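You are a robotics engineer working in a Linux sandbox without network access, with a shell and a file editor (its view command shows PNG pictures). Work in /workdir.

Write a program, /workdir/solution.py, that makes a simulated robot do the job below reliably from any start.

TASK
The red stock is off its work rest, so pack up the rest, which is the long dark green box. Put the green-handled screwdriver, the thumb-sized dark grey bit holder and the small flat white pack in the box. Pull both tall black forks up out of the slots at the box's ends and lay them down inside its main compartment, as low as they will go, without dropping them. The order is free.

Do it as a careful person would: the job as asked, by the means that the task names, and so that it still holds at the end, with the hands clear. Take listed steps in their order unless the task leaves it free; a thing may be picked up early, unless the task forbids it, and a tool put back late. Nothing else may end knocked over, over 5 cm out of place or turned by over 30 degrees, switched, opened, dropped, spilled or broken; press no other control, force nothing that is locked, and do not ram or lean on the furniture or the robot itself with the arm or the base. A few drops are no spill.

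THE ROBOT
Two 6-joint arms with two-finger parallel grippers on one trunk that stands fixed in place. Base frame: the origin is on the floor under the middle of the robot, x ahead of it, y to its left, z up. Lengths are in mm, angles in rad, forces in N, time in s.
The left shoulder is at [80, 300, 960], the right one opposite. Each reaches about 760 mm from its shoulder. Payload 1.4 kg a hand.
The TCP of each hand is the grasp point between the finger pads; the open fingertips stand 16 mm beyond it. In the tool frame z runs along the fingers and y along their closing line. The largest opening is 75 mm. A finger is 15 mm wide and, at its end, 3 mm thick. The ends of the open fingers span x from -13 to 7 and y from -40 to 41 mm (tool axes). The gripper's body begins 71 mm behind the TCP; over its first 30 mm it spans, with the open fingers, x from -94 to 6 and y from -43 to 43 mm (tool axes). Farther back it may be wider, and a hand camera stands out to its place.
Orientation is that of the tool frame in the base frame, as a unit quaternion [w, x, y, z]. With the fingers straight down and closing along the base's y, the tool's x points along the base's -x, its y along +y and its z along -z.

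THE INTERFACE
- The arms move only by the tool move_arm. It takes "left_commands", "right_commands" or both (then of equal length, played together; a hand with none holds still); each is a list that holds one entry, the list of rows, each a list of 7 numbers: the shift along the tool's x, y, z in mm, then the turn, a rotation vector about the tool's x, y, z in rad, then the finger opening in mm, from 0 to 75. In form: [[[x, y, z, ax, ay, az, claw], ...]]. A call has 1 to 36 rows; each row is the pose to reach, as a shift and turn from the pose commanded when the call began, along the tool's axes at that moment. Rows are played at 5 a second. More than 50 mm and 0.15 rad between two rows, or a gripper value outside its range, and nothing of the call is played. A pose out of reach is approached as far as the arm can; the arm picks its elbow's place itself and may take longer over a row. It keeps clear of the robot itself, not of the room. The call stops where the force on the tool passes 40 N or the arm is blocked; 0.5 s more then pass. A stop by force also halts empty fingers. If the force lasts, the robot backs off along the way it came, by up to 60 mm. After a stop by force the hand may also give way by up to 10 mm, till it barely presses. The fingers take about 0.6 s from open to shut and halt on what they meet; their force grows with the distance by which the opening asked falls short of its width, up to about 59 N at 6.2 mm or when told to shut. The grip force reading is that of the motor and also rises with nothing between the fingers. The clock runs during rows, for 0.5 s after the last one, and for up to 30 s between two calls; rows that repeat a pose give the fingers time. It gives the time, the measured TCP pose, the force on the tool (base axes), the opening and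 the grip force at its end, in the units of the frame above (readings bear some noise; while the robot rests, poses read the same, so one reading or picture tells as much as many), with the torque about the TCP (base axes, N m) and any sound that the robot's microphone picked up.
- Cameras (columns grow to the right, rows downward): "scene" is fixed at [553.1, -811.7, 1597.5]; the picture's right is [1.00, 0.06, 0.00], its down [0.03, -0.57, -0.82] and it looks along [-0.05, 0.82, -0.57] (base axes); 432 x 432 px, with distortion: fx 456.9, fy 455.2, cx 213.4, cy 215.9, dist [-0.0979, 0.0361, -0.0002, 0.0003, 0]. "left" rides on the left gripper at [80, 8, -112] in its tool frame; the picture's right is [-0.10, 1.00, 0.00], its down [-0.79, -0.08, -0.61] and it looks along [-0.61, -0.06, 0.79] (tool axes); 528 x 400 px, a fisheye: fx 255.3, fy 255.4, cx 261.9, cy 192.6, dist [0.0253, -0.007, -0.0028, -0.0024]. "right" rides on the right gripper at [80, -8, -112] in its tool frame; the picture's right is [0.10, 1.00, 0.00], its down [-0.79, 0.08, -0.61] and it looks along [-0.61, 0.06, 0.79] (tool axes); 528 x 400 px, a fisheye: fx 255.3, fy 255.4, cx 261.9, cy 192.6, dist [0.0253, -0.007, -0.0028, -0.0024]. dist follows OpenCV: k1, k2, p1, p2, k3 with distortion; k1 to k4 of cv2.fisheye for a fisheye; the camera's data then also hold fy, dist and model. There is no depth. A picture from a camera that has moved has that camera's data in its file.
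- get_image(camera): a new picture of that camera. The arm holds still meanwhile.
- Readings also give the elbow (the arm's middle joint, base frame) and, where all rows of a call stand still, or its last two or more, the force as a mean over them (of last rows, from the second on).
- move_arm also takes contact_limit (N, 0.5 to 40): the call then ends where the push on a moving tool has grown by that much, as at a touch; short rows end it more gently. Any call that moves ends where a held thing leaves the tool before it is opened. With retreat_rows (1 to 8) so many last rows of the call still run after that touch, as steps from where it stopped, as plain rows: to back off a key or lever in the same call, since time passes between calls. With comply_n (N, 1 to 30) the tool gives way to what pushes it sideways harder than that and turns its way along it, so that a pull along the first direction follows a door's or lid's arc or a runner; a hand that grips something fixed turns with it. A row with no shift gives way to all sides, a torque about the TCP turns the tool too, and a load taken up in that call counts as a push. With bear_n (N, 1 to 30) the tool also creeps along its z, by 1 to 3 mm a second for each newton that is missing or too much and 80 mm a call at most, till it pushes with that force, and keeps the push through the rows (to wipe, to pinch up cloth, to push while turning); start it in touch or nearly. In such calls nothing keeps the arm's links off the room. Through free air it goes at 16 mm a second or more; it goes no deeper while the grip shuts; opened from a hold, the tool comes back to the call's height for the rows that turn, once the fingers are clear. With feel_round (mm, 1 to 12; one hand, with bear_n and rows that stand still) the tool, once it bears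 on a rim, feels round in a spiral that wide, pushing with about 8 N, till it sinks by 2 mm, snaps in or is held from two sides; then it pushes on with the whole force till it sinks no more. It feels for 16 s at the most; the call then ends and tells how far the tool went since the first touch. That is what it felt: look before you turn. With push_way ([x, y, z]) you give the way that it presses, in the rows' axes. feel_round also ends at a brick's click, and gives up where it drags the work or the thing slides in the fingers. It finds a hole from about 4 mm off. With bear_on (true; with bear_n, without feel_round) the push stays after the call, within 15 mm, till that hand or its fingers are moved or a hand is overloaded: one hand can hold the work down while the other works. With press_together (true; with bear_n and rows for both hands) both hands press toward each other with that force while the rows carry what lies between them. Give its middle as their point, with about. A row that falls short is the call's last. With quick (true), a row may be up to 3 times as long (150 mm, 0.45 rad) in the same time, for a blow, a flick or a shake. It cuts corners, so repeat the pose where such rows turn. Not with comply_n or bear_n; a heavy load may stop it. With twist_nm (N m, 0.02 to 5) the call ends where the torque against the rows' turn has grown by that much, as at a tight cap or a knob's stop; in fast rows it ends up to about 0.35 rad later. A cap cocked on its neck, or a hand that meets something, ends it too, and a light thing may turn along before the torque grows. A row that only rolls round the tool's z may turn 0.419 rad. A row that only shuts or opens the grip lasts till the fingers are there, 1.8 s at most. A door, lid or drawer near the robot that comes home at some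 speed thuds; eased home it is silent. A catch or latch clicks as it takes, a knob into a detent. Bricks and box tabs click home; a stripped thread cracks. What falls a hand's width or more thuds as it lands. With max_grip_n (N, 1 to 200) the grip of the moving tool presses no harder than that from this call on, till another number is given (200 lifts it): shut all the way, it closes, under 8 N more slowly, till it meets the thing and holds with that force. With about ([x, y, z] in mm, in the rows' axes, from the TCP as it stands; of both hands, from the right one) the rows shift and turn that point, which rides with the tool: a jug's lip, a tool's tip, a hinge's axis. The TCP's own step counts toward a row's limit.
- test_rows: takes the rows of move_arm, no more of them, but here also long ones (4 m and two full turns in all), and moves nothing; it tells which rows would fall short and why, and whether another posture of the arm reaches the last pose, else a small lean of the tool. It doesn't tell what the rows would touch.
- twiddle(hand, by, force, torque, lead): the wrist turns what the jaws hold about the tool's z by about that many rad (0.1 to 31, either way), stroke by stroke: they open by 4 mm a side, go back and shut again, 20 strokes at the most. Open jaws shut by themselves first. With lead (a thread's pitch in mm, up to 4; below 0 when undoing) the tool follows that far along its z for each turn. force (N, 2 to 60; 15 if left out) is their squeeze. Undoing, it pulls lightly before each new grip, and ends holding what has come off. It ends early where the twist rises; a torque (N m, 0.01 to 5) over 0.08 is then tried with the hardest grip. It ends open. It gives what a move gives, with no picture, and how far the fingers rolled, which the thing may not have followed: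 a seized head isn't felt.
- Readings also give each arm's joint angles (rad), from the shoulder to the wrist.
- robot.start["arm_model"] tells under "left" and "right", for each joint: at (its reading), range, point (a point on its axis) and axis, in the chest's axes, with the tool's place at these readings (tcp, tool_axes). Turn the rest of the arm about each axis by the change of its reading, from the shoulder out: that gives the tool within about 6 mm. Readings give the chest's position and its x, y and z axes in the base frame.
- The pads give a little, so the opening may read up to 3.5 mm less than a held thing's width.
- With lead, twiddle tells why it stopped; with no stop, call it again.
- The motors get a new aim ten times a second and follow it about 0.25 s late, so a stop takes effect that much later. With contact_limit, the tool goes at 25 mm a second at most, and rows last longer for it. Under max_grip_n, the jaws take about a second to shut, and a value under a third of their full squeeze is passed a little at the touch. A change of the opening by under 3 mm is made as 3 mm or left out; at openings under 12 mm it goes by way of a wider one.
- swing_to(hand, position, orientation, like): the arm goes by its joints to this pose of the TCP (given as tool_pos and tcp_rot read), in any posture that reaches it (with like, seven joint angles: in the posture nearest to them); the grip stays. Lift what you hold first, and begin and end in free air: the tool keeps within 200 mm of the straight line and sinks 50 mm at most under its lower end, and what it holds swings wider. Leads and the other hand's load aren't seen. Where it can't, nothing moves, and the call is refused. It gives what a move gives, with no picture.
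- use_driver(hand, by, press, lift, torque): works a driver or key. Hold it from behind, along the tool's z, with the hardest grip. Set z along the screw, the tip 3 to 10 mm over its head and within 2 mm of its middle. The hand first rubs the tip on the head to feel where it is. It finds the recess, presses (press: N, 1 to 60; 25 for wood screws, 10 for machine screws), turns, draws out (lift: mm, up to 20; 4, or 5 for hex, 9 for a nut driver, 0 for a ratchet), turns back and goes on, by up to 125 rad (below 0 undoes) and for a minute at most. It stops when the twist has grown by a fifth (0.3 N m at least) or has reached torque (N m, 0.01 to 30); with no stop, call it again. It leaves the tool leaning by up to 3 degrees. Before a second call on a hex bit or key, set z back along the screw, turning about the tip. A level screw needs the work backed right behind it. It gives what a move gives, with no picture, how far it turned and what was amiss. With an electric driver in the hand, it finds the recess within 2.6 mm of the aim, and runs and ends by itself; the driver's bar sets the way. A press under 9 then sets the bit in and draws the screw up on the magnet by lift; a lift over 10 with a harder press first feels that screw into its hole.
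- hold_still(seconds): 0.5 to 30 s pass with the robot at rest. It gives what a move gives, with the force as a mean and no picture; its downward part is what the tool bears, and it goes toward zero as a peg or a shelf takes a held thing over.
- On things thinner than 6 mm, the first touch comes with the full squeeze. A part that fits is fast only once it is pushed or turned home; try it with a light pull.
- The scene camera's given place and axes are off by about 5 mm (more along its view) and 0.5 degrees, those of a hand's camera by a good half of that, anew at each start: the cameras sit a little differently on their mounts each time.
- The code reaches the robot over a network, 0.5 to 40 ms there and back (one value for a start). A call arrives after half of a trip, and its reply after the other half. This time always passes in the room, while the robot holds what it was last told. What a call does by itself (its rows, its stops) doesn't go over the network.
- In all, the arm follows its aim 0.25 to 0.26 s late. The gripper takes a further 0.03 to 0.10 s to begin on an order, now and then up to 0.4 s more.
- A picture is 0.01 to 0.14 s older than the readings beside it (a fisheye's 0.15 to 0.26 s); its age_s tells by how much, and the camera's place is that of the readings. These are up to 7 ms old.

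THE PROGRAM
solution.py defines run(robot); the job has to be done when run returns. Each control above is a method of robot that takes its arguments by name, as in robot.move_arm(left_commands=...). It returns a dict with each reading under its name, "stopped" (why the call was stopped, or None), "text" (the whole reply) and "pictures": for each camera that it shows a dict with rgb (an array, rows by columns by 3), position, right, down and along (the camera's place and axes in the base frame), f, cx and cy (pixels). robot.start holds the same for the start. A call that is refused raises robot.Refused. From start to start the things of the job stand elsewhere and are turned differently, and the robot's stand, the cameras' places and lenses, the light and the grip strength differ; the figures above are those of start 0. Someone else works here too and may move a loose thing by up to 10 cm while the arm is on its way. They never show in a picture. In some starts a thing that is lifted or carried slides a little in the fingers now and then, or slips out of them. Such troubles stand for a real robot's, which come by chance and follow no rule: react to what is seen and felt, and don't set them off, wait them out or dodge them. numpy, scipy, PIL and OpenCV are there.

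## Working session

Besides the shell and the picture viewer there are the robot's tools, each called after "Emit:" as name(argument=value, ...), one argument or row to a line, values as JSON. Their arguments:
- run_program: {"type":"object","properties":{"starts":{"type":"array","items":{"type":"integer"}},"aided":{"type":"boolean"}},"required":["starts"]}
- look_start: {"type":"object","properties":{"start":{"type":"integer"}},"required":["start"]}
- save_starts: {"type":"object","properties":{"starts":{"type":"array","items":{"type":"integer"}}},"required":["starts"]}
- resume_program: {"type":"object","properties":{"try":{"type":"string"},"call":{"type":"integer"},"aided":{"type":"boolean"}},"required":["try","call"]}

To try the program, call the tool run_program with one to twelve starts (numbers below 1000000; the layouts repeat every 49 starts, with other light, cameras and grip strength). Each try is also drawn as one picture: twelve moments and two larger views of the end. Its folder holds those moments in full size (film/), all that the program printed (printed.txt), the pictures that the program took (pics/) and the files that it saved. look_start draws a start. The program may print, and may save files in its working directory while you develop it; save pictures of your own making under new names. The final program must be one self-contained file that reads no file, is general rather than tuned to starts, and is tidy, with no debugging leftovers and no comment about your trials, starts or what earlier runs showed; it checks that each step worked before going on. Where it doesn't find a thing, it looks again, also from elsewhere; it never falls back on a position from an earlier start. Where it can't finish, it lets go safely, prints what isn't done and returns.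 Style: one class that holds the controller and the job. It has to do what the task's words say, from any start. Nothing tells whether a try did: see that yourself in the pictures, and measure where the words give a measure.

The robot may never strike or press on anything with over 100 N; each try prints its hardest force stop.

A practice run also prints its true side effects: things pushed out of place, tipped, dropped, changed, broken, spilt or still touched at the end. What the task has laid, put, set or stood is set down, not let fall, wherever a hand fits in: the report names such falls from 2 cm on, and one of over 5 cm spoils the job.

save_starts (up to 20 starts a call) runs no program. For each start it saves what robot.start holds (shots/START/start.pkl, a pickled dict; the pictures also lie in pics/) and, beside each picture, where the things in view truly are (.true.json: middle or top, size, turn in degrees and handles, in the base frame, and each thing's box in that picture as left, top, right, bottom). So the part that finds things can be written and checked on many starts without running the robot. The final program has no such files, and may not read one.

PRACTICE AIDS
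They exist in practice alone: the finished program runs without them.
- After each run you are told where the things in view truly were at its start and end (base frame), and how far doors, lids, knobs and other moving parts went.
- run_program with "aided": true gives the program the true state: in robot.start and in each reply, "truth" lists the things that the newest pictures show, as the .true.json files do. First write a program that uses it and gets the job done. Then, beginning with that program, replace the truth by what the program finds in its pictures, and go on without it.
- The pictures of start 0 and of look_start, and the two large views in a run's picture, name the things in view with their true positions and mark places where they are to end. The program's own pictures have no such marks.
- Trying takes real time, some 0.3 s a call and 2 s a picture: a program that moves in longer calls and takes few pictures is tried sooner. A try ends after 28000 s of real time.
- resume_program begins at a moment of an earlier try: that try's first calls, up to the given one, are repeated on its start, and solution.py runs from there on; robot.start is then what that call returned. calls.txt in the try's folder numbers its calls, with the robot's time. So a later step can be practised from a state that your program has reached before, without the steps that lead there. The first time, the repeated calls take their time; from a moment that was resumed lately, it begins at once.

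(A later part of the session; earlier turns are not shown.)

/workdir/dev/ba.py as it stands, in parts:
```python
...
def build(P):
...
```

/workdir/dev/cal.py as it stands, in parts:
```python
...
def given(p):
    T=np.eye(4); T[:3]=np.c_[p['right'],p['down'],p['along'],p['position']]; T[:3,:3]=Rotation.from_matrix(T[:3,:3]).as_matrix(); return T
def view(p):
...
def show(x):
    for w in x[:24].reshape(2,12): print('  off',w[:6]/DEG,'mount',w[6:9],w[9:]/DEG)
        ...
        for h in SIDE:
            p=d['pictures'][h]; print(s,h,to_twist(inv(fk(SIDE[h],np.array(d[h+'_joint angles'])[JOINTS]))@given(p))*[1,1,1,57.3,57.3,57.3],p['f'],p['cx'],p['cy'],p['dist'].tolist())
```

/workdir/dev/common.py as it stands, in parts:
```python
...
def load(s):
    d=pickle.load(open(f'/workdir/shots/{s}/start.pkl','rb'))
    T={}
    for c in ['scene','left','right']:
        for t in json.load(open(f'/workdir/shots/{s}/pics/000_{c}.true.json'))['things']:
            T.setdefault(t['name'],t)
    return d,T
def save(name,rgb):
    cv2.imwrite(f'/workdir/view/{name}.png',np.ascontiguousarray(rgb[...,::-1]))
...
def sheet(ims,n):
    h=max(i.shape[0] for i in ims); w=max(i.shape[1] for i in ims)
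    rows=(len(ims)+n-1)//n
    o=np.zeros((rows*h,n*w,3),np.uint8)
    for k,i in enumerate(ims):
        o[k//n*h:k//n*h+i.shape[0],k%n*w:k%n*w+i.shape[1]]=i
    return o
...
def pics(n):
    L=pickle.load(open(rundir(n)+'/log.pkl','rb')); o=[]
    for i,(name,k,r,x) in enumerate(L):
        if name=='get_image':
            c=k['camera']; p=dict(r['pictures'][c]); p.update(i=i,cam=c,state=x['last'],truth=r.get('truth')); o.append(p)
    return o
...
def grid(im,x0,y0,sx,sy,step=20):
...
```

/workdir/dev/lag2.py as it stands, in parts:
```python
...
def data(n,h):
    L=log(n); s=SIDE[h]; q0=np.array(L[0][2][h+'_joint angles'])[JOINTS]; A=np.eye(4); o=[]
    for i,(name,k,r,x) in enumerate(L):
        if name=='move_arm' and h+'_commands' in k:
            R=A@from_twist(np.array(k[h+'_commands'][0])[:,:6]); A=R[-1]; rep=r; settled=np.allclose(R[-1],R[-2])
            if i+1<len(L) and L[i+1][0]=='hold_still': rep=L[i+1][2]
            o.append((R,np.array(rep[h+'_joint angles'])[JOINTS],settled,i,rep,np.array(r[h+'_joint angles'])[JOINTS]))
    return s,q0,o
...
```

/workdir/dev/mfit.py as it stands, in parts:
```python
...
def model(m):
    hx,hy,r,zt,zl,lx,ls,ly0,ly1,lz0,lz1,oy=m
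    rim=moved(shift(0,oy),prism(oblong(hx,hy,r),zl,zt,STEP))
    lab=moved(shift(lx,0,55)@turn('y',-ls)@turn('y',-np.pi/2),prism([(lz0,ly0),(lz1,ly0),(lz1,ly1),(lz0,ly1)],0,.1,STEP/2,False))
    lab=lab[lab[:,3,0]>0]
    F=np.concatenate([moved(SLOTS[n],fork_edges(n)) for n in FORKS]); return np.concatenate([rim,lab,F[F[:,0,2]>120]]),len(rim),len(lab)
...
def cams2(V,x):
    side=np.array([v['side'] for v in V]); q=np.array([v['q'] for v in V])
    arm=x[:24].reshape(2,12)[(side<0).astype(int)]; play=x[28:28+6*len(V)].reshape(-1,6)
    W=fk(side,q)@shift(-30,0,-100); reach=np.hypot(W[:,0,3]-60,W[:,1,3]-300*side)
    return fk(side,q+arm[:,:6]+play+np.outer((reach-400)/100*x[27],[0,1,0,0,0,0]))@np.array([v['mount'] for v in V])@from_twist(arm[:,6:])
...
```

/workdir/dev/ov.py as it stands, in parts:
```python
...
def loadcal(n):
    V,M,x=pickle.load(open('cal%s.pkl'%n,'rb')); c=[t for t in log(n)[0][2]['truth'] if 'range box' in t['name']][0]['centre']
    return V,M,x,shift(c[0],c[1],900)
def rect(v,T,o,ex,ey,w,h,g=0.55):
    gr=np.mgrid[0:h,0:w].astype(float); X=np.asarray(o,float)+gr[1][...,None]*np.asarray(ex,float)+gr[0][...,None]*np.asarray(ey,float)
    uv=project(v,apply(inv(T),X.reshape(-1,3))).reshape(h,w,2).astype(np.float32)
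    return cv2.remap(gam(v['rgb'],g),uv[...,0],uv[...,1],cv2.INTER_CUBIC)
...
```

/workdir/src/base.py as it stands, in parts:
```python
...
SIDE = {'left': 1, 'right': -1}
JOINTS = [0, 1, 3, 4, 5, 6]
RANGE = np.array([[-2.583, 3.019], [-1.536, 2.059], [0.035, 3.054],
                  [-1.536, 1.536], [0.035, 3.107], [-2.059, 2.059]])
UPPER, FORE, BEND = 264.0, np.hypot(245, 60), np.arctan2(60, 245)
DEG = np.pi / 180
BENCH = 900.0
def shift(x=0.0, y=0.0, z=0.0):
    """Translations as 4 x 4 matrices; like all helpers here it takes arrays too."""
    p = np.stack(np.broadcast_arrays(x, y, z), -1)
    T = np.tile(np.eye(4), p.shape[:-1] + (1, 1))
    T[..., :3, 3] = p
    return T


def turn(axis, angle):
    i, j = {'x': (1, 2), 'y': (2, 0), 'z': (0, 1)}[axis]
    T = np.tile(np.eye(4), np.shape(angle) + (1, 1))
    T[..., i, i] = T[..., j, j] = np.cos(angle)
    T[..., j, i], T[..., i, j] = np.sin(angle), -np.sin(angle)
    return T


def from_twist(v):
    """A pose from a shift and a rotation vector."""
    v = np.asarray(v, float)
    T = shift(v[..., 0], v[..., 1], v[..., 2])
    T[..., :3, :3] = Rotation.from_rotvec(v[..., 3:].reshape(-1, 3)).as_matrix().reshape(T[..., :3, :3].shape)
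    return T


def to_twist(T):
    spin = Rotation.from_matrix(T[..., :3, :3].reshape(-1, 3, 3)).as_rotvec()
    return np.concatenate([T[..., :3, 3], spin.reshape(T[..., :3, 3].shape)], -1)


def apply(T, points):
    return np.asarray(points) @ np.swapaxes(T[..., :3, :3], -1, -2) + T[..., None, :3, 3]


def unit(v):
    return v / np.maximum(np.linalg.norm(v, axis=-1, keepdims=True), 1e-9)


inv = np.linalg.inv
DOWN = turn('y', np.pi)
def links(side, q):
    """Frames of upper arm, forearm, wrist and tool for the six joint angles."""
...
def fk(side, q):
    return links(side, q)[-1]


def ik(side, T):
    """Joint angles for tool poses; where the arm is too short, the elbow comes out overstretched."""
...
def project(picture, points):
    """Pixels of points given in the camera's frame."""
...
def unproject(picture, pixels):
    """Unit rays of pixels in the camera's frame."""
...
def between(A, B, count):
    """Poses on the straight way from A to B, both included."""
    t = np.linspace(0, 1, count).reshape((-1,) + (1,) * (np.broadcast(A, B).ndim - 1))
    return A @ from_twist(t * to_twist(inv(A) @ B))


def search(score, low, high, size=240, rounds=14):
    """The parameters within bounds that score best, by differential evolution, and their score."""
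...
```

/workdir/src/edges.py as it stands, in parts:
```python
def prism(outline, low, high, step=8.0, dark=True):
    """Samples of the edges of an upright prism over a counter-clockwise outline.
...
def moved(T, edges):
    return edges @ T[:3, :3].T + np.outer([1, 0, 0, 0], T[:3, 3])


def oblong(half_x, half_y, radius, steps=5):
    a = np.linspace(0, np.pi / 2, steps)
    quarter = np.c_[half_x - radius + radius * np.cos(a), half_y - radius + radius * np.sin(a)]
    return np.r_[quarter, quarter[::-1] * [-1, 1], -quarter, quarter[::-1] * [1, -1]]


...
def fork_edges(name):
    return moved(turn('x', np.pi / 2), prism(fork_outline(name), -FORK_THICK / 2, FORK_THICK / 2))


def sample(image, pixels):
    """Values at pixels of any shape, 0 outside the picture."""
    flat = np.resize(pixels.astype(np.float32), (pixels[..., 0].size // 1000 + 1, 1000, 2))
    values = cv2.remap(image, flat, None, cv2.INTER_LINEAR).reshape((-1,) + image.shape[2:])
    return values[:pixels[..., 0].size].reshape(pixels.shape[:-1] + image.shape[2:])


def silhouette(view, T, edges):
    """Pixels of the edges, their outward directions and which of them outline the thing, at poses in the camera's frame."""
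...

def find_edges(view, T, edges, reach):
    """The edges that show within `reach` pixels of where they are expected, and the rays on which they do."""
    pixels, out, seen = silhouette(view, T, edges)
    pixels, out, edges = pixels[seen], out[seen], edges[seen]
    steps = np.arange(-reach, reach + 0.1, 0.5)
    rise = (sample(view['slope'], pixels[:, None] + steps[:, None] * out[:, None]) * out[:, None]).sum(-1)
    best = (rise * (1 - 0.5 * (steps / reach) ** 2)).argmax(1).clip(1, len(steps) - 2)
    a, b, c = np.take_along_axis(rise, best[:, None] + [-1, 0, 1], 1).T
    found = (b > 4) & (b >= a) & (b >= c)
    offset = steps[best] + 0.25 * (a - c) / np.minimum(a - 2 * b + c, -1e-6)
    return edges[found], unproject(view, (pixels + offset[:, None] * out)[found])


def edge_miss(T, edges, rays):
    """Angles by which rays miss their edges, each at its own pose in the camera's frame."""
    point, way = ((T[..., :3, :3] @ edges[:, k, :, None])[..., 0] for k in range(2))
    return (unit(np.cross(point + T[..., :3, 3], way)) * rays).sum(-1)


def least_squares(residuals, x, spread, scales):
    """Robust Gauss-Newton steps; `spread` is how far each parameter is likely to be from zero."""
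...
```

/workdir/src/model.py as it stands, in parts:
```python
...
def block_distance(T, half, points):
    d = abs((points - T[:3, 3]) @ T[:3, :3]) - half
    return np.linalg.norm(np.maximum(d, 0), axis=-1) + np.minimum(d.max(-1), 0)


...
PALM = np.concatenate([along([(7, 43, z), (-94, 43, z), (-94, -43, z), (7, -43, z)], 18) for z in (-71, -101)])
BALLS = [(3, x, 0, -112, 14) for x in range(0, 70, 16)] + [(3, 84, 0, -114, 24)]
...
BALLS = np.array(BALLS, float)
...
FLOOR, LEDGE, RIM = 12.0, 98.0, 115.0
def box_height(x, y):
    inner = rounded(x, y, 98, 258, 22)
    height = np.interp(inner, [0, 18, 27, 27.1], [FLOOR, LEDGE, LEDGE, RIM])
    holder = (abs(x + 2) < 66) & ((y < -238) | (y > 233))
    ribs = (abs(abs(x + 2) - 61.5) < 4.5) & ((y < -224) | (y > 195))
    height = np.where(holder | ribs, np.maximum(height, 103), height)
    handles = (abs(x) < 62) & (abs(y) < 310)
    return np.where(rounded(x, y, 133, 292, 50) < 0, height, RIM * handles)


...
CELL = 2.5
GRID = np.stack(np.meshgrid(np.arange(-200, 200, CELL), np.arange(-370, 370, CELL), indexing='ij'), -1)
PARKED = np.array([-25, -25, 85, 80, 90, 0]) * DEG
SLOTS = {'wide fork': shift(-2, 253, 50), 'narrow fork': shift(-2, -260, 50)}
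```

View /workdir/view/a.png

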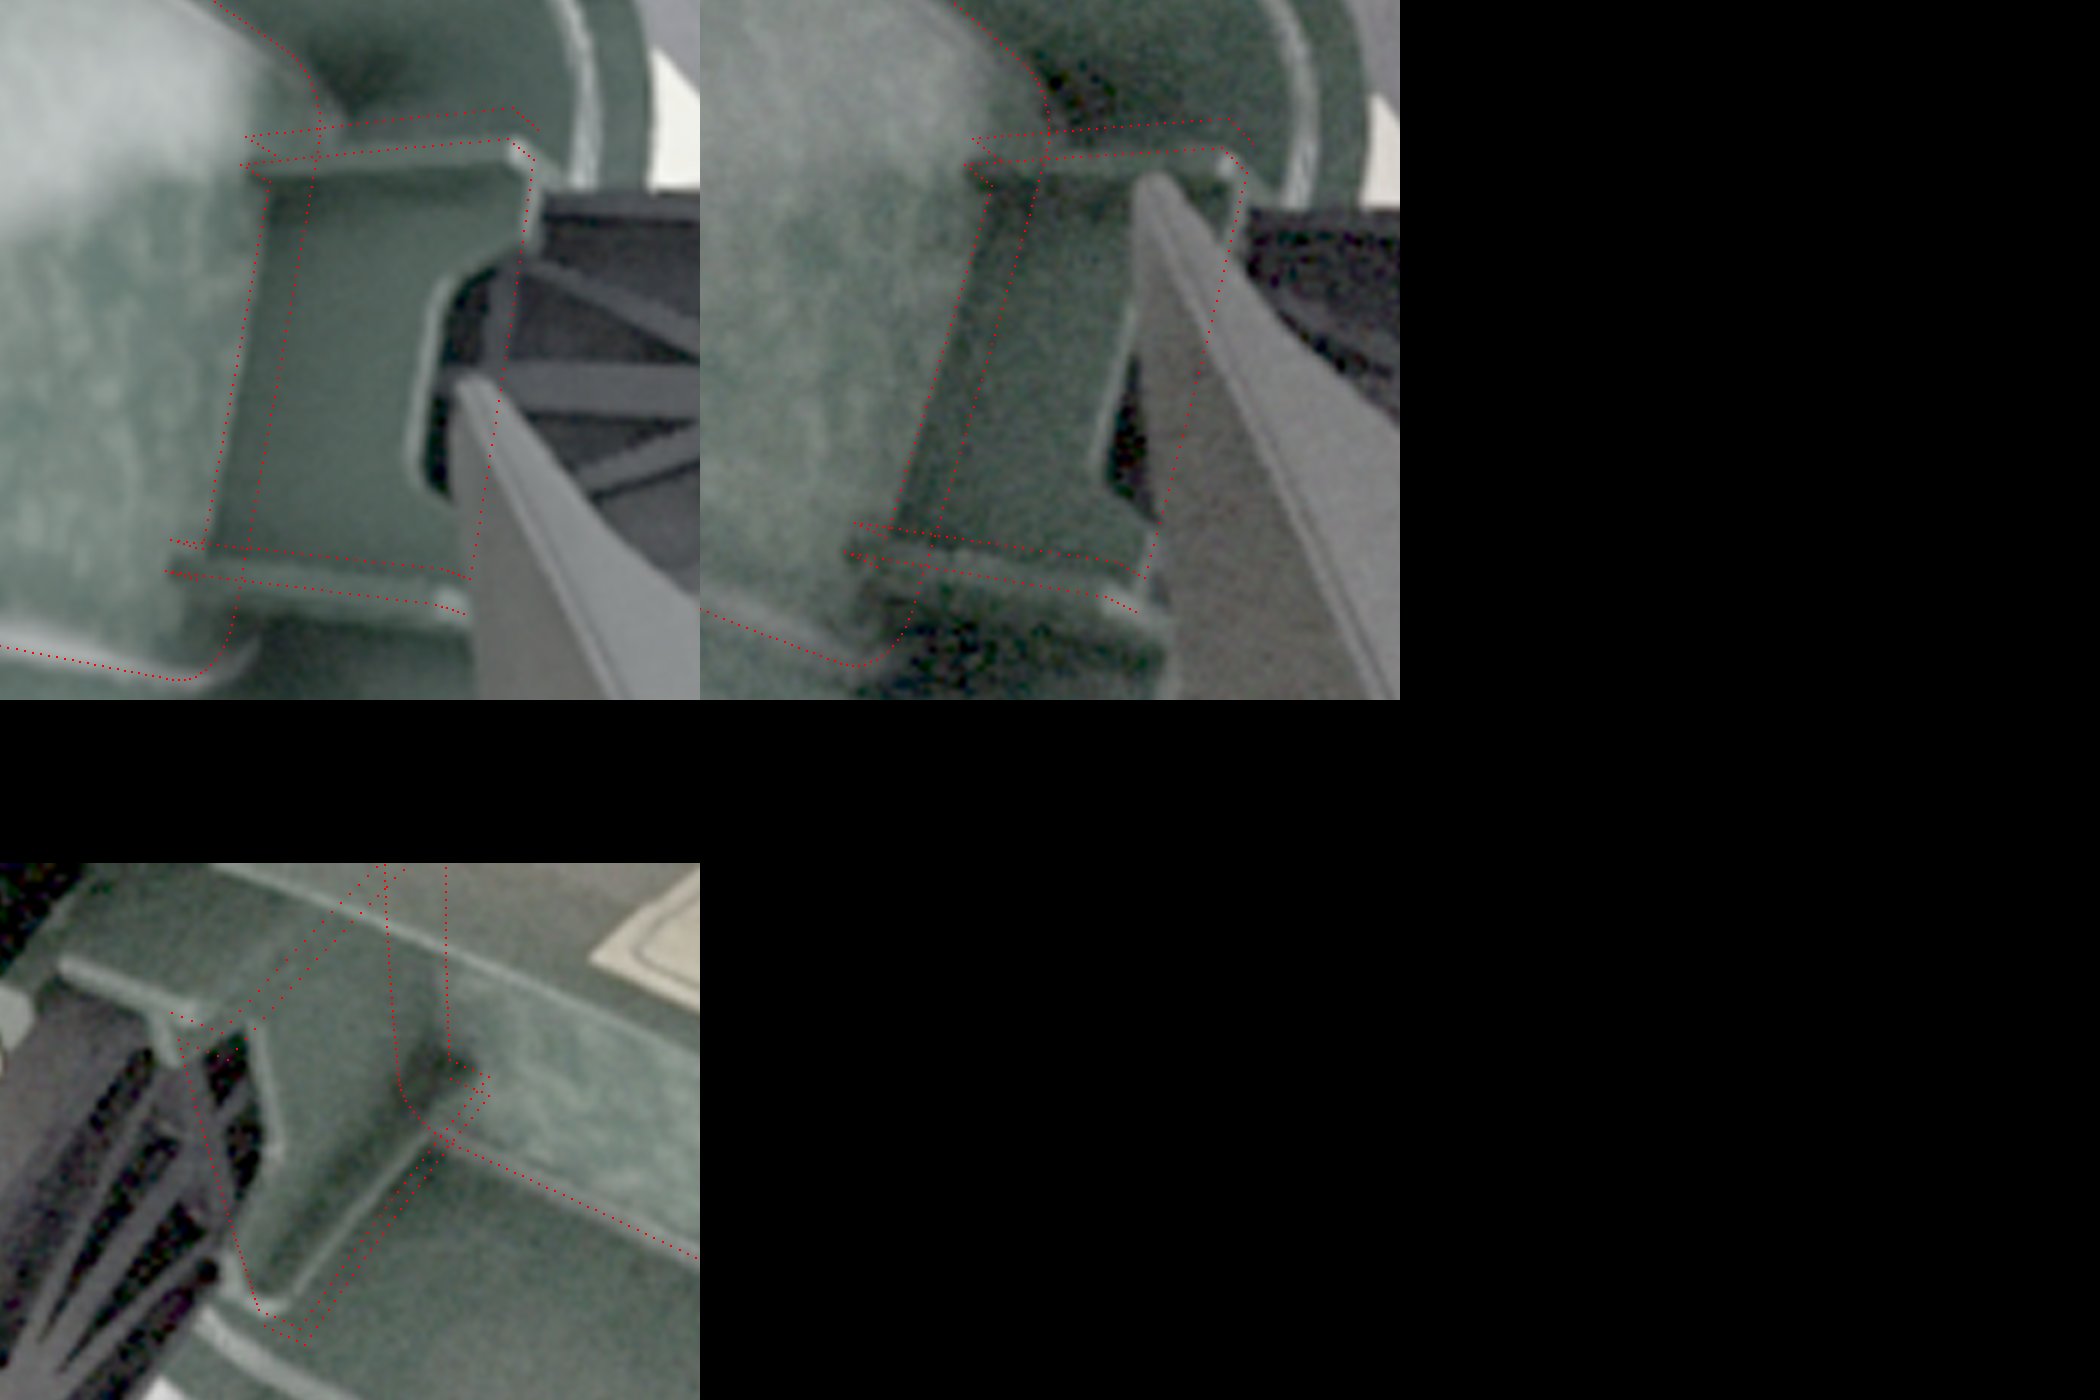

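```bash
cd /workdir/dev && cat > t8.py <<'EOF'
from mfit2 import *
X,m=pickle.load(open('mfit.pkl','rb')); o=[]
for y in (-224,):
  for k,n,i in [(0,'9:5',7),(1,'9:14',8),(2,'9:11',8),(0,'9:5',13),(2,'9:11',17),(2,'9:11',14)]:
    V,M,x,B=loadcal(n); T=inv(B)@cams2(V,X[k]); v=V[i]
    o.append(grid(rect(v,T[i],[-120,y,160],[.35,0,0],[0,0,-.35],690,500,.45),-120,160,.35,-.35))
save('a',sheet(o,3))
EOF
python3 t8.py
```

```text
(no output)
```

View /workdir/view/a.png

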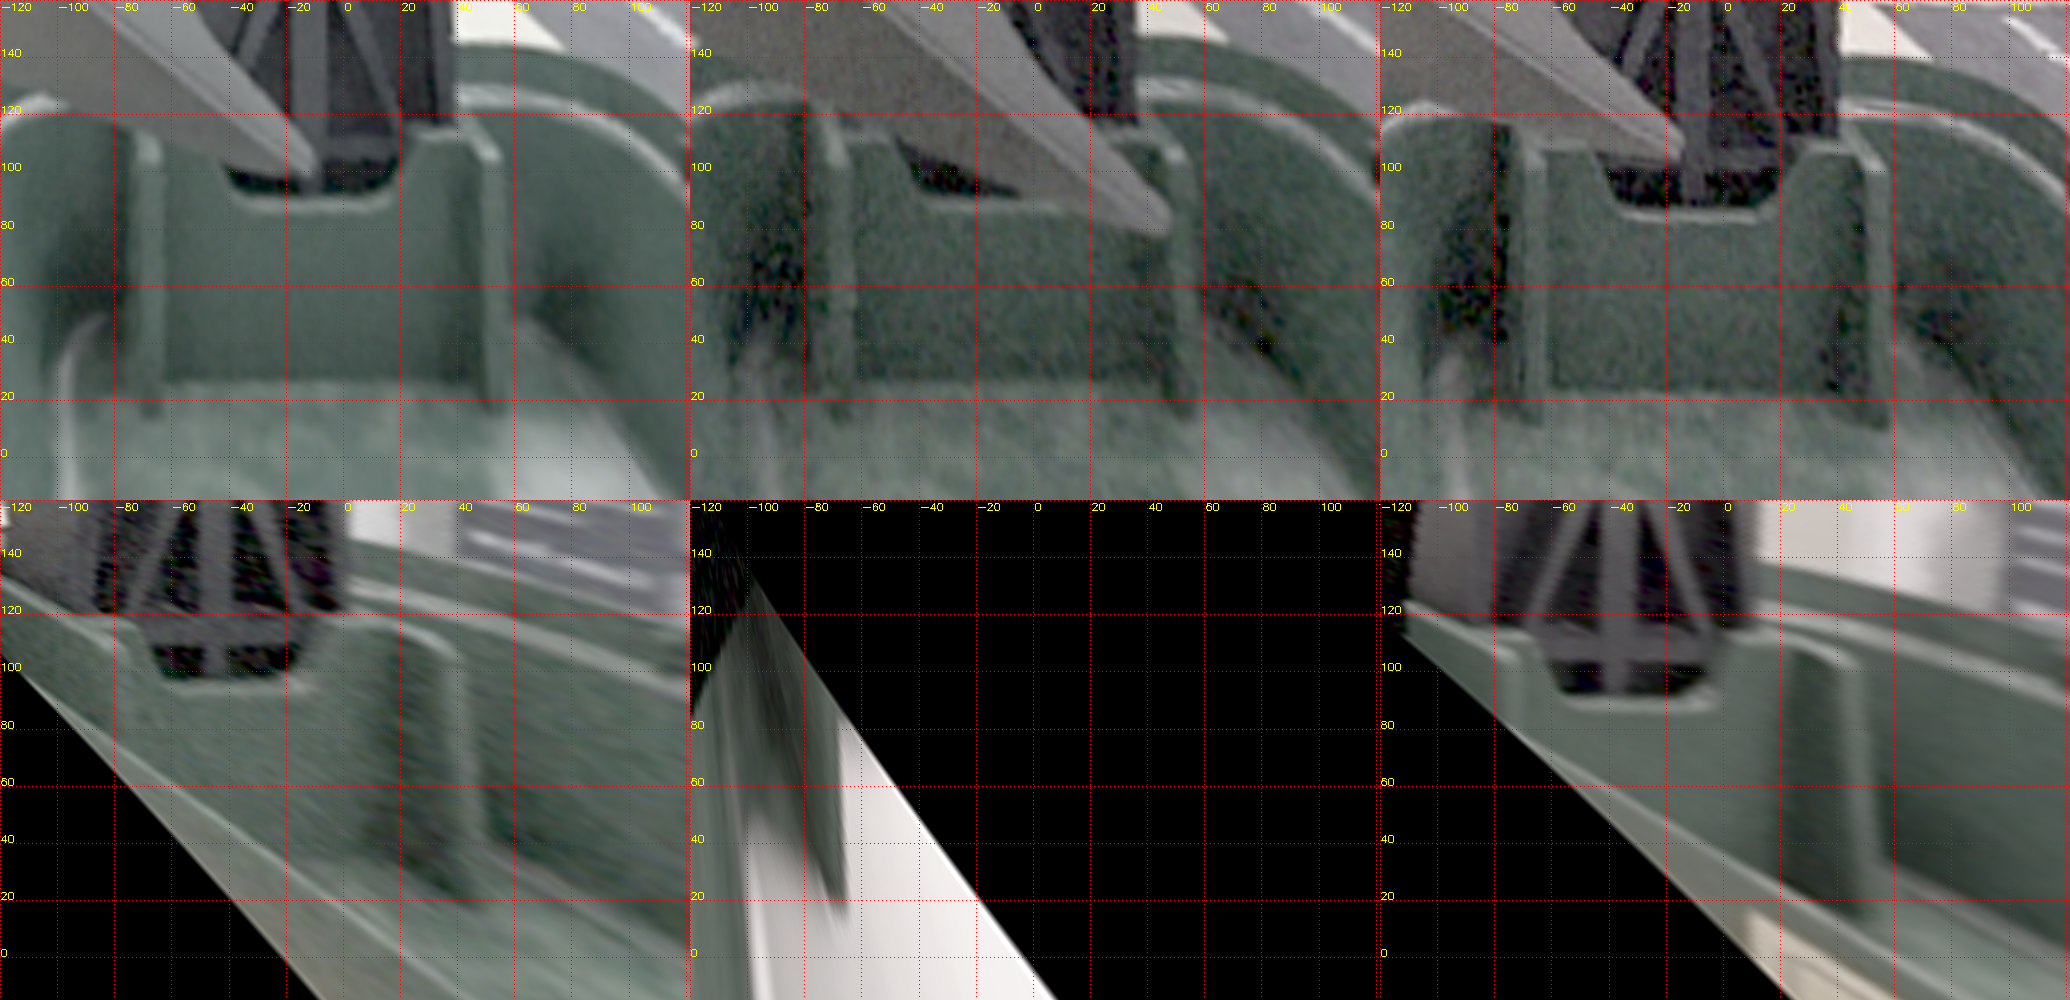

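```bash
cd /workdir
python3 - <<'EOF'
import re
p='/workdir/src/model.py'; s=open(p).read()
s=s.replace("""    holder = (abs(x + 2) < 66) & ((y < -238) | (y > 233))
    ribs = (abs(abs(x + 2) - 61.5) < 4.5) & ((y < -224) | (y > 195))
""","""    holder = (abs(x + 5) < 65) & ((y < -240) | (y > 233))
    ribs = (abs(abs(x + 5) - 61) < 4) & ((y < -226) | (y > 195))
""")
s=s.replace("SIDE_PLACEHOLDER","")
open(p,'w').write(s)
p='/workdir/src/edges.py'; s=open(p).read()
s=s.replace('''def sample(image''','''def box_edges():
    """The rim, but for the handles, and the three sides of the label that the rim leaves in sight."""
    rim = prism(oblong(134.3, 293, 52.6), 105.8, 111, 12)
    label = prism([(-33, -136.6), (29, -136.6), (29, 95), (-33, 95)], 0, 0.1, 6, dark=False)
    label = label[label[:, 0, 0] < 25]
    return np.r_[rim[abs(rim[:, 0, 0]) > 65], moved(shift(-122.5, 0, 55) @ turn('y', -1.816), label)]


def sample(image''')
s=s.replace('''def find_edges(''','''def contrast(view, T, edges, span):
    """How much brighter it is `span` pixels outside the edges than inside, summed, for each pose."""
    pixels, out, seen = silhouette(view, T, edges)
    step = sample(view['grey'], pixels + span * out) - sample(view['grey'], pixels - span * out)
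    return (np.tanh(step / 40) * seen).sum(-1)


def find_edges(''')
s+='''

def features(view):
    """Descriptors and rays of the picture's distinct points."""
    grey, mask = (cv2.resize(view[name].astype(np.uint8), None, fx=2, fy=2, interpolation=cv2.INTER_CUBIC)
                  for name in ('grey', 'mask'))
    points, descriptors = cv2.SIFT_create(2000, contrastThreshold=0.015).detectAndCompute(grey, mask)
    pixels = np.array([point.pt for point in points]) / 2 - 0.375
    return np.sqrt(descriptors / descriptors.sum(1, keepdims=True)), unproject(view, pixels)


def match(a, b):
    """Pairs of rays that see the same points in two pictures."""
    likeness = a[0] @ b[0].T
    i, j = np.arange(len(likeness)), likeness.argmax(1)
    best, mutual = likeness[i, j], likeness.argmax(0)[j] == i
    likeness[i, j] = 0
    clear = mutual & (1 - best < 0.64 * (1 - likeness.max(1)))
    rays = np.stack([a[1][clear], b[1][j[clear]]], 1)
    if len(rays) > 15:
        _, agree = cv2.findEssentialMat(*(rays[:, k, :2] / rays[:, k, 2:] for k in (0, 1)),
                                        np.eye(3), cv2.RANSAC, 0.99, 0.005, 200)
        if agree is not None and agree.sum() > 15:
            return np.random.default_rng(0).permutation(rays[agree[:, 0] > 0])[:50]
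    return rays[:0]


def ray_miss(eyes, rays):
    """Angles by which pairs of rays miss each other."""
    rays = (eyes[..., :3, :3] @ rays[..., None])[..., 0]
    normals = np.cross((eyes[:, 0, :3, 3] - eyes[:, 1, :3, 3])[:, None], rays)
    return (normals[:, 0] * rays[:, 1]).sum(-1) / np.sqrt((normals ** 2).sum((1, 2)) + 1)
'''
open(p,'w').write(s)
EOF
cat > src/ctrl.py <<'EOF'


# Likely errors: of the joint readings and of a camera on its mount, and the joints' play from move to move.
ERROR = np.r_[np.array([1.5, 1.5, 1.5, 3, 3, 4]) * DEG, 2.5, 2.5, 3.5, 0.005, 0.005, 0.005]
CAMERAS = {'left': ERROR, 'right': ERROR, 'scene': 2 * ERROR}
PLAY = np.array([0.15, 0.1, 0.1, 0.15, 0.15, 0.15]) * DEG
FRICTION = np.array([0.15, 0.45, 0.28, 0.25, 0.22, 0.27]) * DEG


def sag(q):
    """How far the shoulder gives beyond its reading under the arm's weight."""
    reach = UPPER * np.sin(q[..., 1]) + FORE * np.sin(q[..., 1] + q[..., 2] - BEND)
    return (reach[..., None] - 300) * [0, 0.0015 * DEG, 0, 0, 0, 0]


class Trouble(Exception):
    """A step did not work."""


class Packer:
    """Calibrates the arms on what the hands see, then packs the rest."""

    def __init__(self, robot):
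        self.robot, self.state = robot, robot.start
        self.error = {camera: np.zeros(12) for camera in CAMERAS}
        self.lag = {hand: np.zeros(6) for hand in SIDE}  # how far each joint trails its command
        self.opening = {hand: 75.0 for hand in SIDE}
        self.load = {hand: np.zeros((0, 3)) for hand in SIDE}  # points of the held thing, in the tool frame
        self.box = np.eye(4)
        self.standing = dict(SLOTS)  # the forks still in their slots, in the box frame
        self.blocks = {}  # other obstacles by name: pose in the box frame and half sizes
        self.heights = self.field = None

    # Moving

    def call(self, name, **arguments):
        reply = getattr(self.robot, name)(**arguments)
        if 'time' in reply:
            self.state = reply
        return reply

    def reading(self, hand):
        return np.array(self.state[hand + '_joint angles'])[JOINTS]

    def joints(self, hand):
        q = self.reading(hand)
        return q + sag(q) + self.error[hand][:6]

    def pose(self, hand):
        return fk(SIDE[hand], self.joints(hand))

    def width(self, hand):
        return self.state[hand + '_grip_width']

    def play(self, hand, path, opening=None, pace=30.0, **limits):
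        """Follows true tool poses at `pace` mm a row, easing in and out. Tells whether it ran to the end."""
        side = SIDE[hand]
        path = np.concatenate([self.pose(hand)[None], path])
        steps = to_twist(inv(path[:-1]) @ path[1:])
        lengths = np.maximum(np.linalg.norm(steps[:, :3], axis=1), 300 * np.linalg.norm(steps[:, 3:], axis=1))
        marks = np.r_[0, np.cumsum(lengths + 1e-6)]
        count = int(np.ceil(1.4 * marks[-1] / pace))
        t = np.minimum(np.arange(count + 2) / count, 1)
        t -= 0.3 * np.sin(2 * np.pi * t) / (2 * np.pi)
        at = np.minimum(np.interp(t * marks[-1], marks, np.arange(len(marks))), len(steps) - 1e-9)
        q = ik(side, path[at.astype(int)] @ from_twist(steps[at.astype(int)] * (at % 1)[:, None])) - self.error[hand][:6]
        lags = [self.lag[hand]]
        for step in np.diff(q, axis=0):
            lags.append(np.clip(lags[-1] + step * FRICTION / (0.15 * DEG), -FRICTION, FRICTION))
        poses = fk(side, q - sag(q) + lags)
        openings = self.opening[hand] + t * (0 if opening is None else opening - self.opening[hand])
        for part in np.array_split(np.arange(1, len(t)), (len(t) + 34) // 36):
            rows = np.c_[to_twist(inv(poses[part[0] - 1]) @ poses[part]), openings[part].clip(0, 75)]
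            reply = self.call('move_arm', **{hand + '_commands': [rows.tolist()]}, **limits)
            self.lag[hand], self.opening[hand] = lags[part[-1]], openings[part[-1]]
            if reply['stopped'] or 'out of reach' in reply['text']:
                return False
        return True

    def line(self, hand, target, **options):
        return self.play(hand, between(self.pose(hand), target, 12)[1:], **options)

    def settle(self, hand, target, within=1.5):
        """Takes up what the soft joints have fallen short by."""
        for _ in range(3):
            miss = to_twist(inv(self.pose(hand)) @ target)
            if np.linalg.norm(miss[:3]) < within and np.linalg.norm(miss[3:]) < within * DEG:
                return
            self.line(hand, target, pace=8)

    def grip(self, hand, opening, **limits):
        self.opening[hand] = opening
        self.call('move_arm', **{hand + '_commands': [[[0.0] * 6 + [float(opening)]] * 3]}, **limits)
        return self.width(hand)

    def go(self, hand, target, room=20.0, pace=40.0):
        """Goes round all obstacles to a pose in free air."""
        for _ in range(3):
            way = self.route(hand, self.joints(hand), ik(SIDE[hand], target), room)
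            arrived = self.play(hand, fk(SIDE[hand], way), pace=pace)
            self.check_hold(hand)
            if arrived:
                return
        raise Trouble(f'the {hand} arm does not get through')

    def check_hold(self, hand):
        if len(self.load[hand]) and self.width(hand) < 4:
            self.load[hand] = self.load[hand][:0]
            raise Trouble('it slipped out of the fingers')

    def park(self, hand):
        if abs(self.joints(hand) - PARKED).max() > 0.2:
            self.go(hand, fk(SIDE[hand], PARKED))

    # Keeping clear

    def map_box(self, contents=0.0):
        """Distances from the box and from its contents, given as a height map, on a grid."""
        self.heights = np.maximum(box_height(*np.moveaxis(GRID, -1, 0)), contents)
        solid = CELL * np.arange(76) < self.heights[..., None]
        cells = ndimage.distance_transform_edt(~solid) - ndimage.distance_transform_edt(solid) + solid - 0.5
        self.field = (CELL * cells).astype(np.float32)

    def distance(self, points, skip=()):
        """How far points of the box frame are from all obstacles but those named."""
        cell = (points - [*GRID[0, 0], 0]) / CELL
        inside = np.clip(cell, 0, np.array(self.field.shape) - 1)
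        d = ndimage.map_coordinates(self.field, np.moveaxis(inside, -1, 0), order=1)
        d = np.hypot(np.maximum(d, 0), CELL * np.linalg.norm(cell - inside, axis=-1)) + np.minimum(d, 0)
        forks = {name: (T @ shift(z=116), np.array([56, 12.5, 116])) for name, T in self.standing.items()}
        for name, block in {**forks, **self.blocks}.items():
            if name not in skip:
                d = np.minimum(d, block_distance(*block, points))
        return np.minimum(d, points[..., 2])

    def balls(self, hand, q):
        """Middles of the balls that cover the arm, the wrist and the camera."""
        frames = np.stack(links(SIDE[hand], q), -3)[..., BALLS[:, 0].astype(int), :, :]
        return apply(frames, BALLS[:, None, 1:4])[..., 0, :]

    def slack(self, hand, q):
        """Degrees that the tightest joint has left; an almost straight elbow counts as its limit."""
        q = q - self.error[hand][:6]
        left = np.minimum(q - RANGE[:, 0], RANGE[:, 1] - q)
        return np.minimum(left.min(-1), q[..., 2] - BEND - 14 * DEG) / DEG

    def room(self, hand, T, opening, load=None, skip=()):
        """Clearance of the arm, and of its load, at tool poses, and the slack of its joints."""
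        q = ik(SIDE[hand], T)
        points = np.concatenate(hand_parts(opening) + ([] if load is None else [load]))
        to_box = inv(self.box)
        hand_room = self.distance(apply(to_box @ T, points), skip).min(-1)
        arm_room = (self.distance(apply(to_box, self.balls(hand, q)), skip) - BALLS[:, 4]).min(-1)
        return np.minimum(hand_room, arm_room), self.slack(hand, q)

    def route(self, hand, start, goal, room):
        """Joint angles along a short way that keeps clear of the things and of the robot itself."""
        others = self.balls(OTHER[hand], self.joints(OTHER[hand]))
        own, load = BALLS[:, 0] < 2, self.load[hand]
        opening = self.width(hand)

        def clearance(q):
            T, balls = fk(SIDE[hand], q), self.balls(hand, q)
            outer = np.concatenate([apply(T, np.r_[PALM[::6], [[0, 0, 16]], load[::3]]), balls[:, BALLS[:, 0] == 3]], 1)
            to_own = np.linalg.norm(outer[:, :, None] - balls[:, None, own], axis=-1) - BALLS[own, 4]
            to_other = np.linalg.norm(outer[:, :, None] - others, axis=-1) - BALLS[:, 4] - 40
            return np.min([self.room(hand, T, opening, load)[0], to_own.min((1, 2)), to_other.min((1, 2)),
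                           outer[..., 0].min(1) - 120], 0)

        def length(a, b):
            return np.linalg.norm((b - a) * [450, 450, 400, 250, 200, 120], axis=-1)

        ends = clearance(np.array([start, goal])) - 2

        def leg(a, b):
            q = np.linspace(a, b, int(length(a, b) / 12) + 2)
            need = np.minimum(room, np.minimum(ends[0] + 0.15 * length(q, start), ends[1] + 0.15 * length(q, goal)))
            free = all((clearance(q[k]) >= need[k]).all() for k in (slice(None, None, 5), slice(None)))
            return q[1:] if free else None

        direct = leg(start, goal)
        if direct is not None:
            return direct
        rng = np.random.default_rng(0)
        vias = start + rng.random((1500, 1)) * (goal - start)
        vias += rng.random((1500, 1)) * rng.normal([0, -0.5, 0, 0, 0, 0], [0.4, 0.4, 0.5, 0.5, 0.3, 0.5], (1500, 6))
        vias = vias[self.slack(hand, vias) > 4]
        vias = vias[clearance(vias) > room]
        reached = [[], []]
        for via in vias[np.argsort(length(start, vias) + length(vias, goal))][:300]:
            out, back = leg(start, via), leg(via, goal)
            if out is not None and back is not None:
                return np.r_[out, back]
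            reached = [known + [via] * (way is not None) for known, way in zip(reached, (out, back))]
        for a, b in itertools.product(reached[0][::3][:12], reached[1][::3][:12]):
            if leg(a, b) is not None:
                return np.r_[leg(start, a), leg(a, b), leg(b, goal)]
        raise Trouble(f'there is no free way for the {hand} arm')
EOF
cat > src/see.py <<'EOF'

    # Seeing

    def look(self, camera):
        """A new picture with all that is needed to measure in it."""
        if camera in SIDE:
            self.call('hold_still', seconds=0.7)
        view = dict(self.call('get_image', camera=camera)['pictures'][camera], camera=camera, q=np.zeros(6))
        view['mount'] = shift(*view['position'])
        view['mount'][:3, :3] = Rotation.from_matrix(np.c_[view['right'], view['down'], view['along']]).as_matrix()
        if camera in SIDE:
            view['q'] = self.reading(camera)
            view['mount'] = inv(fk(SIDE[camera], view['q'])) @ view['mount']
        view['grey'] = 255 * (view['rgb'].mean(2).astype(np.float32) / 255) ** 0.65
        smooth = cv2.GaussianBlur(view['grey'], (0, 0), 0.7)
        view['slope'] = np.dstack([cv2.Sobel(smooth, -1, 1, 0), cv2.Sobel(smooth, -1, 0, 1)]) / 8
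        view['mask'] = self.unhidden(view)
        return view

    def eyes(self, views, error=None, play=0.0):
        """The true poses of the cameras that took the pictures."""
        errors = np.array([(error or self.error)[view['camera']] for view in views])
        side, q = np.array([SIDE.get(view['camera'], 0) for view in views]), np.array([view['q'] for view in views])
        tools = np.where(side[:, None, None], fk(side, q + sag(q) + errors[:, :6] + play), np.eye(4))
        return tools @ np.array([view['mount'] for view in views]) @ from_twist(errors[:, 6:])

    def unhidden(self, view):
        """The part of a picture that lies within the lens's circle and shows no part of the robot."""
        mask = np.zeros(view['grey'].shape, np.uint8)
        cv2.circle(mask, (int(view['cx']), int(view['cy'])), 288, 1, -1)
        to_eye = inv(self.eyes([view])[0])
        for hand in SIDE:
            for part in hand_parts(self.width(hand)):
                points = apply(to_eye @ self.pose(hand), part)
                if points[:, 2].min() > 0:
                    cv2.fillConvexPoly(mask, cv2.convexHull(project(view, points).astype(np.int32)), 0)
            for middle, radius in zip(apply(to_eye, self.balls(hand, self.joints(hand))), BALLS[:, 4]):
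                if middle[2] > 2 * radius:
                    size = 1.2 * view['f'] * radius / np.linalg.norm(middle)
                    cv2.circle(mask, project(view, middle).astype(int).tolist(), int(size), 0, -1)
        return cv2.erode(mask, np.ones((11, 11)), borderValue=0)

    def fit(self, views, pose, edges, freedom, reaches=(6, 3, 2), matches=None):
        """A thing's pose refined on its edges, and the share of them that show.

        With rays matched between the pictures, the errors of arms and cameras are fitted as well."""
        known = np.concatenate(list(self.error.values()))
        spread = np.r_[np.array(freedom) + 1e-6, np.tile(PLAY, len(views)), np.concatenate(list(CAMERAS.values()))]
        spread = spread[:None if matches else -len(known)]

        def unpack(x):
            error = dict(zip(CAMERAS, (x[-len(known):] if matches else known).reshape(-1, 12)))
            return pose @ from_twist(x[:6]), self.eyes(views, error, x[6:6 + 6 * len(views)].reshape(-1, 6)), error

        def residuals(x):
            T, eyes, _ = unpack(x)
            misses = [0.5 * edge_miss((inv(eyes) @ T)[owners], *found)] if len(owners) else []
            return 255 * np.concatenate(misses + ([ray_miss(eyes[matches[0]], matches[1])] if matches else [[]]))

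        x, owners = np.zeros(len(spread)), []
        if matches:
            x = least_squares(residuals, x, spread, (16, 8, 4, 2, 1))
        for reach in reaches:
            T, eyes, _ = unpack(x)
            seen = [find_edges(view, inv(eye) @ T, edges, reach) for view, eye in zip(views, eyes)]
            owners = np.repeat(np.arange(len(views)), [len(rays) for _, rays, _ in seen])
            found = [np.concatenate([each[k] for each in seen]) for k in (0, 1)]
            if len(owners) < 10:
                return pose, 0.0
            x = least_squares(residuals, x, spread, (reach / 3, reach / 4))
        T, _, self.error = unpack(x)
        return T, (abs(residuals(x)[:len(owners)]) < 0.6).sum() / sum(each[2] for each in seen)

    def hunt(self, views, pose, edges, reach, span):
        """The pose within `reach` of the given one whose outline stands out best."""
        to_eyes = inv(self.eyes(views))

        def score(twists):
            poses = pose @ from_twist(twists)
            return sum(contrast(view, T @ poses, edges, span) for view, T in zip(views, to_eyes))

        return pose @ from_twist(search(score, -np.array(reach), reach)[0])

    def rest_edges(self):
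        forks = np.concatenate([BOX_EDGES[:0]] + [moved(T, fork_edges(name)) for name, T in self.standing.items()])
        return np.r_[BOX_EDGES, forks[forks[:, 0, 2] > RIM + 5]]

    def find_box(self):
        """Finds the box roughly, anywhere on the bench ahead, from the scene camera."""
        views, edges = [self.look('scene')], self.rest_edges()
        self.box = self.hunt(views, shift(620, 0, BENCH), edges[::4], (200, 350, 0, 0, 0, 0.4), 9)
        self.box = self.hunt(views, self.box, edges[::2], (30, 30, 0, 0, 0, 0.1), 3)
        self.box, share = self.fit(views, self.box, edges, (10, 10, 0, 0, 0, 0.03), (4, 2))
        return share

    def vantage(self, hand, eye, target, room=35.0):
        """Brings a hand's camera close to `eye`, with `target` in the clear; both are in the box frame."""
        def score(q):
            T = fk(SIDE[hand], q)
            camera = inv(self.box) @ T @ shift(80, 0, -112)
            aim = unit(apply(inv(camera), [target])[:, 0]) @ unit(np.array([-0.25, 0, 1]))
            clear, slack = self.room(hand, T, 75.0)
            return (-np.linalg.norm(camera[:, :3, 3] - eye, axis=1) - 900 * (1 - aim)
                    + 10 * np.minimum(clear - room, 0) + 30 * np.minimum(slack - 6, 0))

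        q, _ = search(score, *(np.array([[-50, -30, 35, -80, 15, -112], [70, 80, 150, 80, 165, 112]]) * DEG))
        self.go(hand, fk(SIDE[hand], q), room)
        return self.look(hand)

    def calibrate(self):
        """Shows each hand's camera the room in unlike postures and fits the errors of arms and cameras."""
        views = []
        for hand, side in SIDE.items():
            for posture in POSTURES:
                self.go(hand, fk(side, np.array(posture) * DEG), 45)
                views.append(self.look(hand))
            for y in (30, 130):
                views.append(self.vantage(hand, (-180, side * y, 290), (0, side * (y - 130), 20), 55))
            self.park(hand)
        points = [features(view) for view in views]
        pairs = list(itertools.combinations(range(len(views)), 2))
        rays = [match(points[i], points[j]) for i, j in pairs]
        matches = np.repeat(pairs, [len(r) for r in rays], 0), np.concatenate(rays)
        self.fit(views, self.box, BOX_EDGES, np.zeros(6), (), matches)
        return views, matches
EOF
python3 - <<'EOF'
import sys; sys.path.insert(0,'/workdir/src')
from base import *
def aim(side, x, y, z, pitch, swing, roll):
    yaw = np.arctan2(y - 300 * side, x - 60)
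    return shift(x, y, z) @ turn('z', yaw) @ turn('y', -pitch * DEG) @ turn('x', side * swing * DEG) @ turn('z', side * roll * DEG) @ DOWN
for a in [(330, 260, 1030, 10, 0, 0), (380, 200, 1100, 35, 0, 85), (380, 200, 1100, 35, 0, -85), (430, 30, 1120, 40, 20, 0), (400, 350, 1150, 60, -35, 0)]:
    print(np.round(ik(1,aim(1,*a))/DEG))
EOF
```

```text
[ 8.  2. 91. 78. 90.  0.]
[  7. -12.  97.  60.  84.  77.]
[ 28. -12.  97.  60.  96. -77.]
[ 44.  25.  48.  70. 115.   7.]
[-29. -10.  94.  48.  38. -17.]
```

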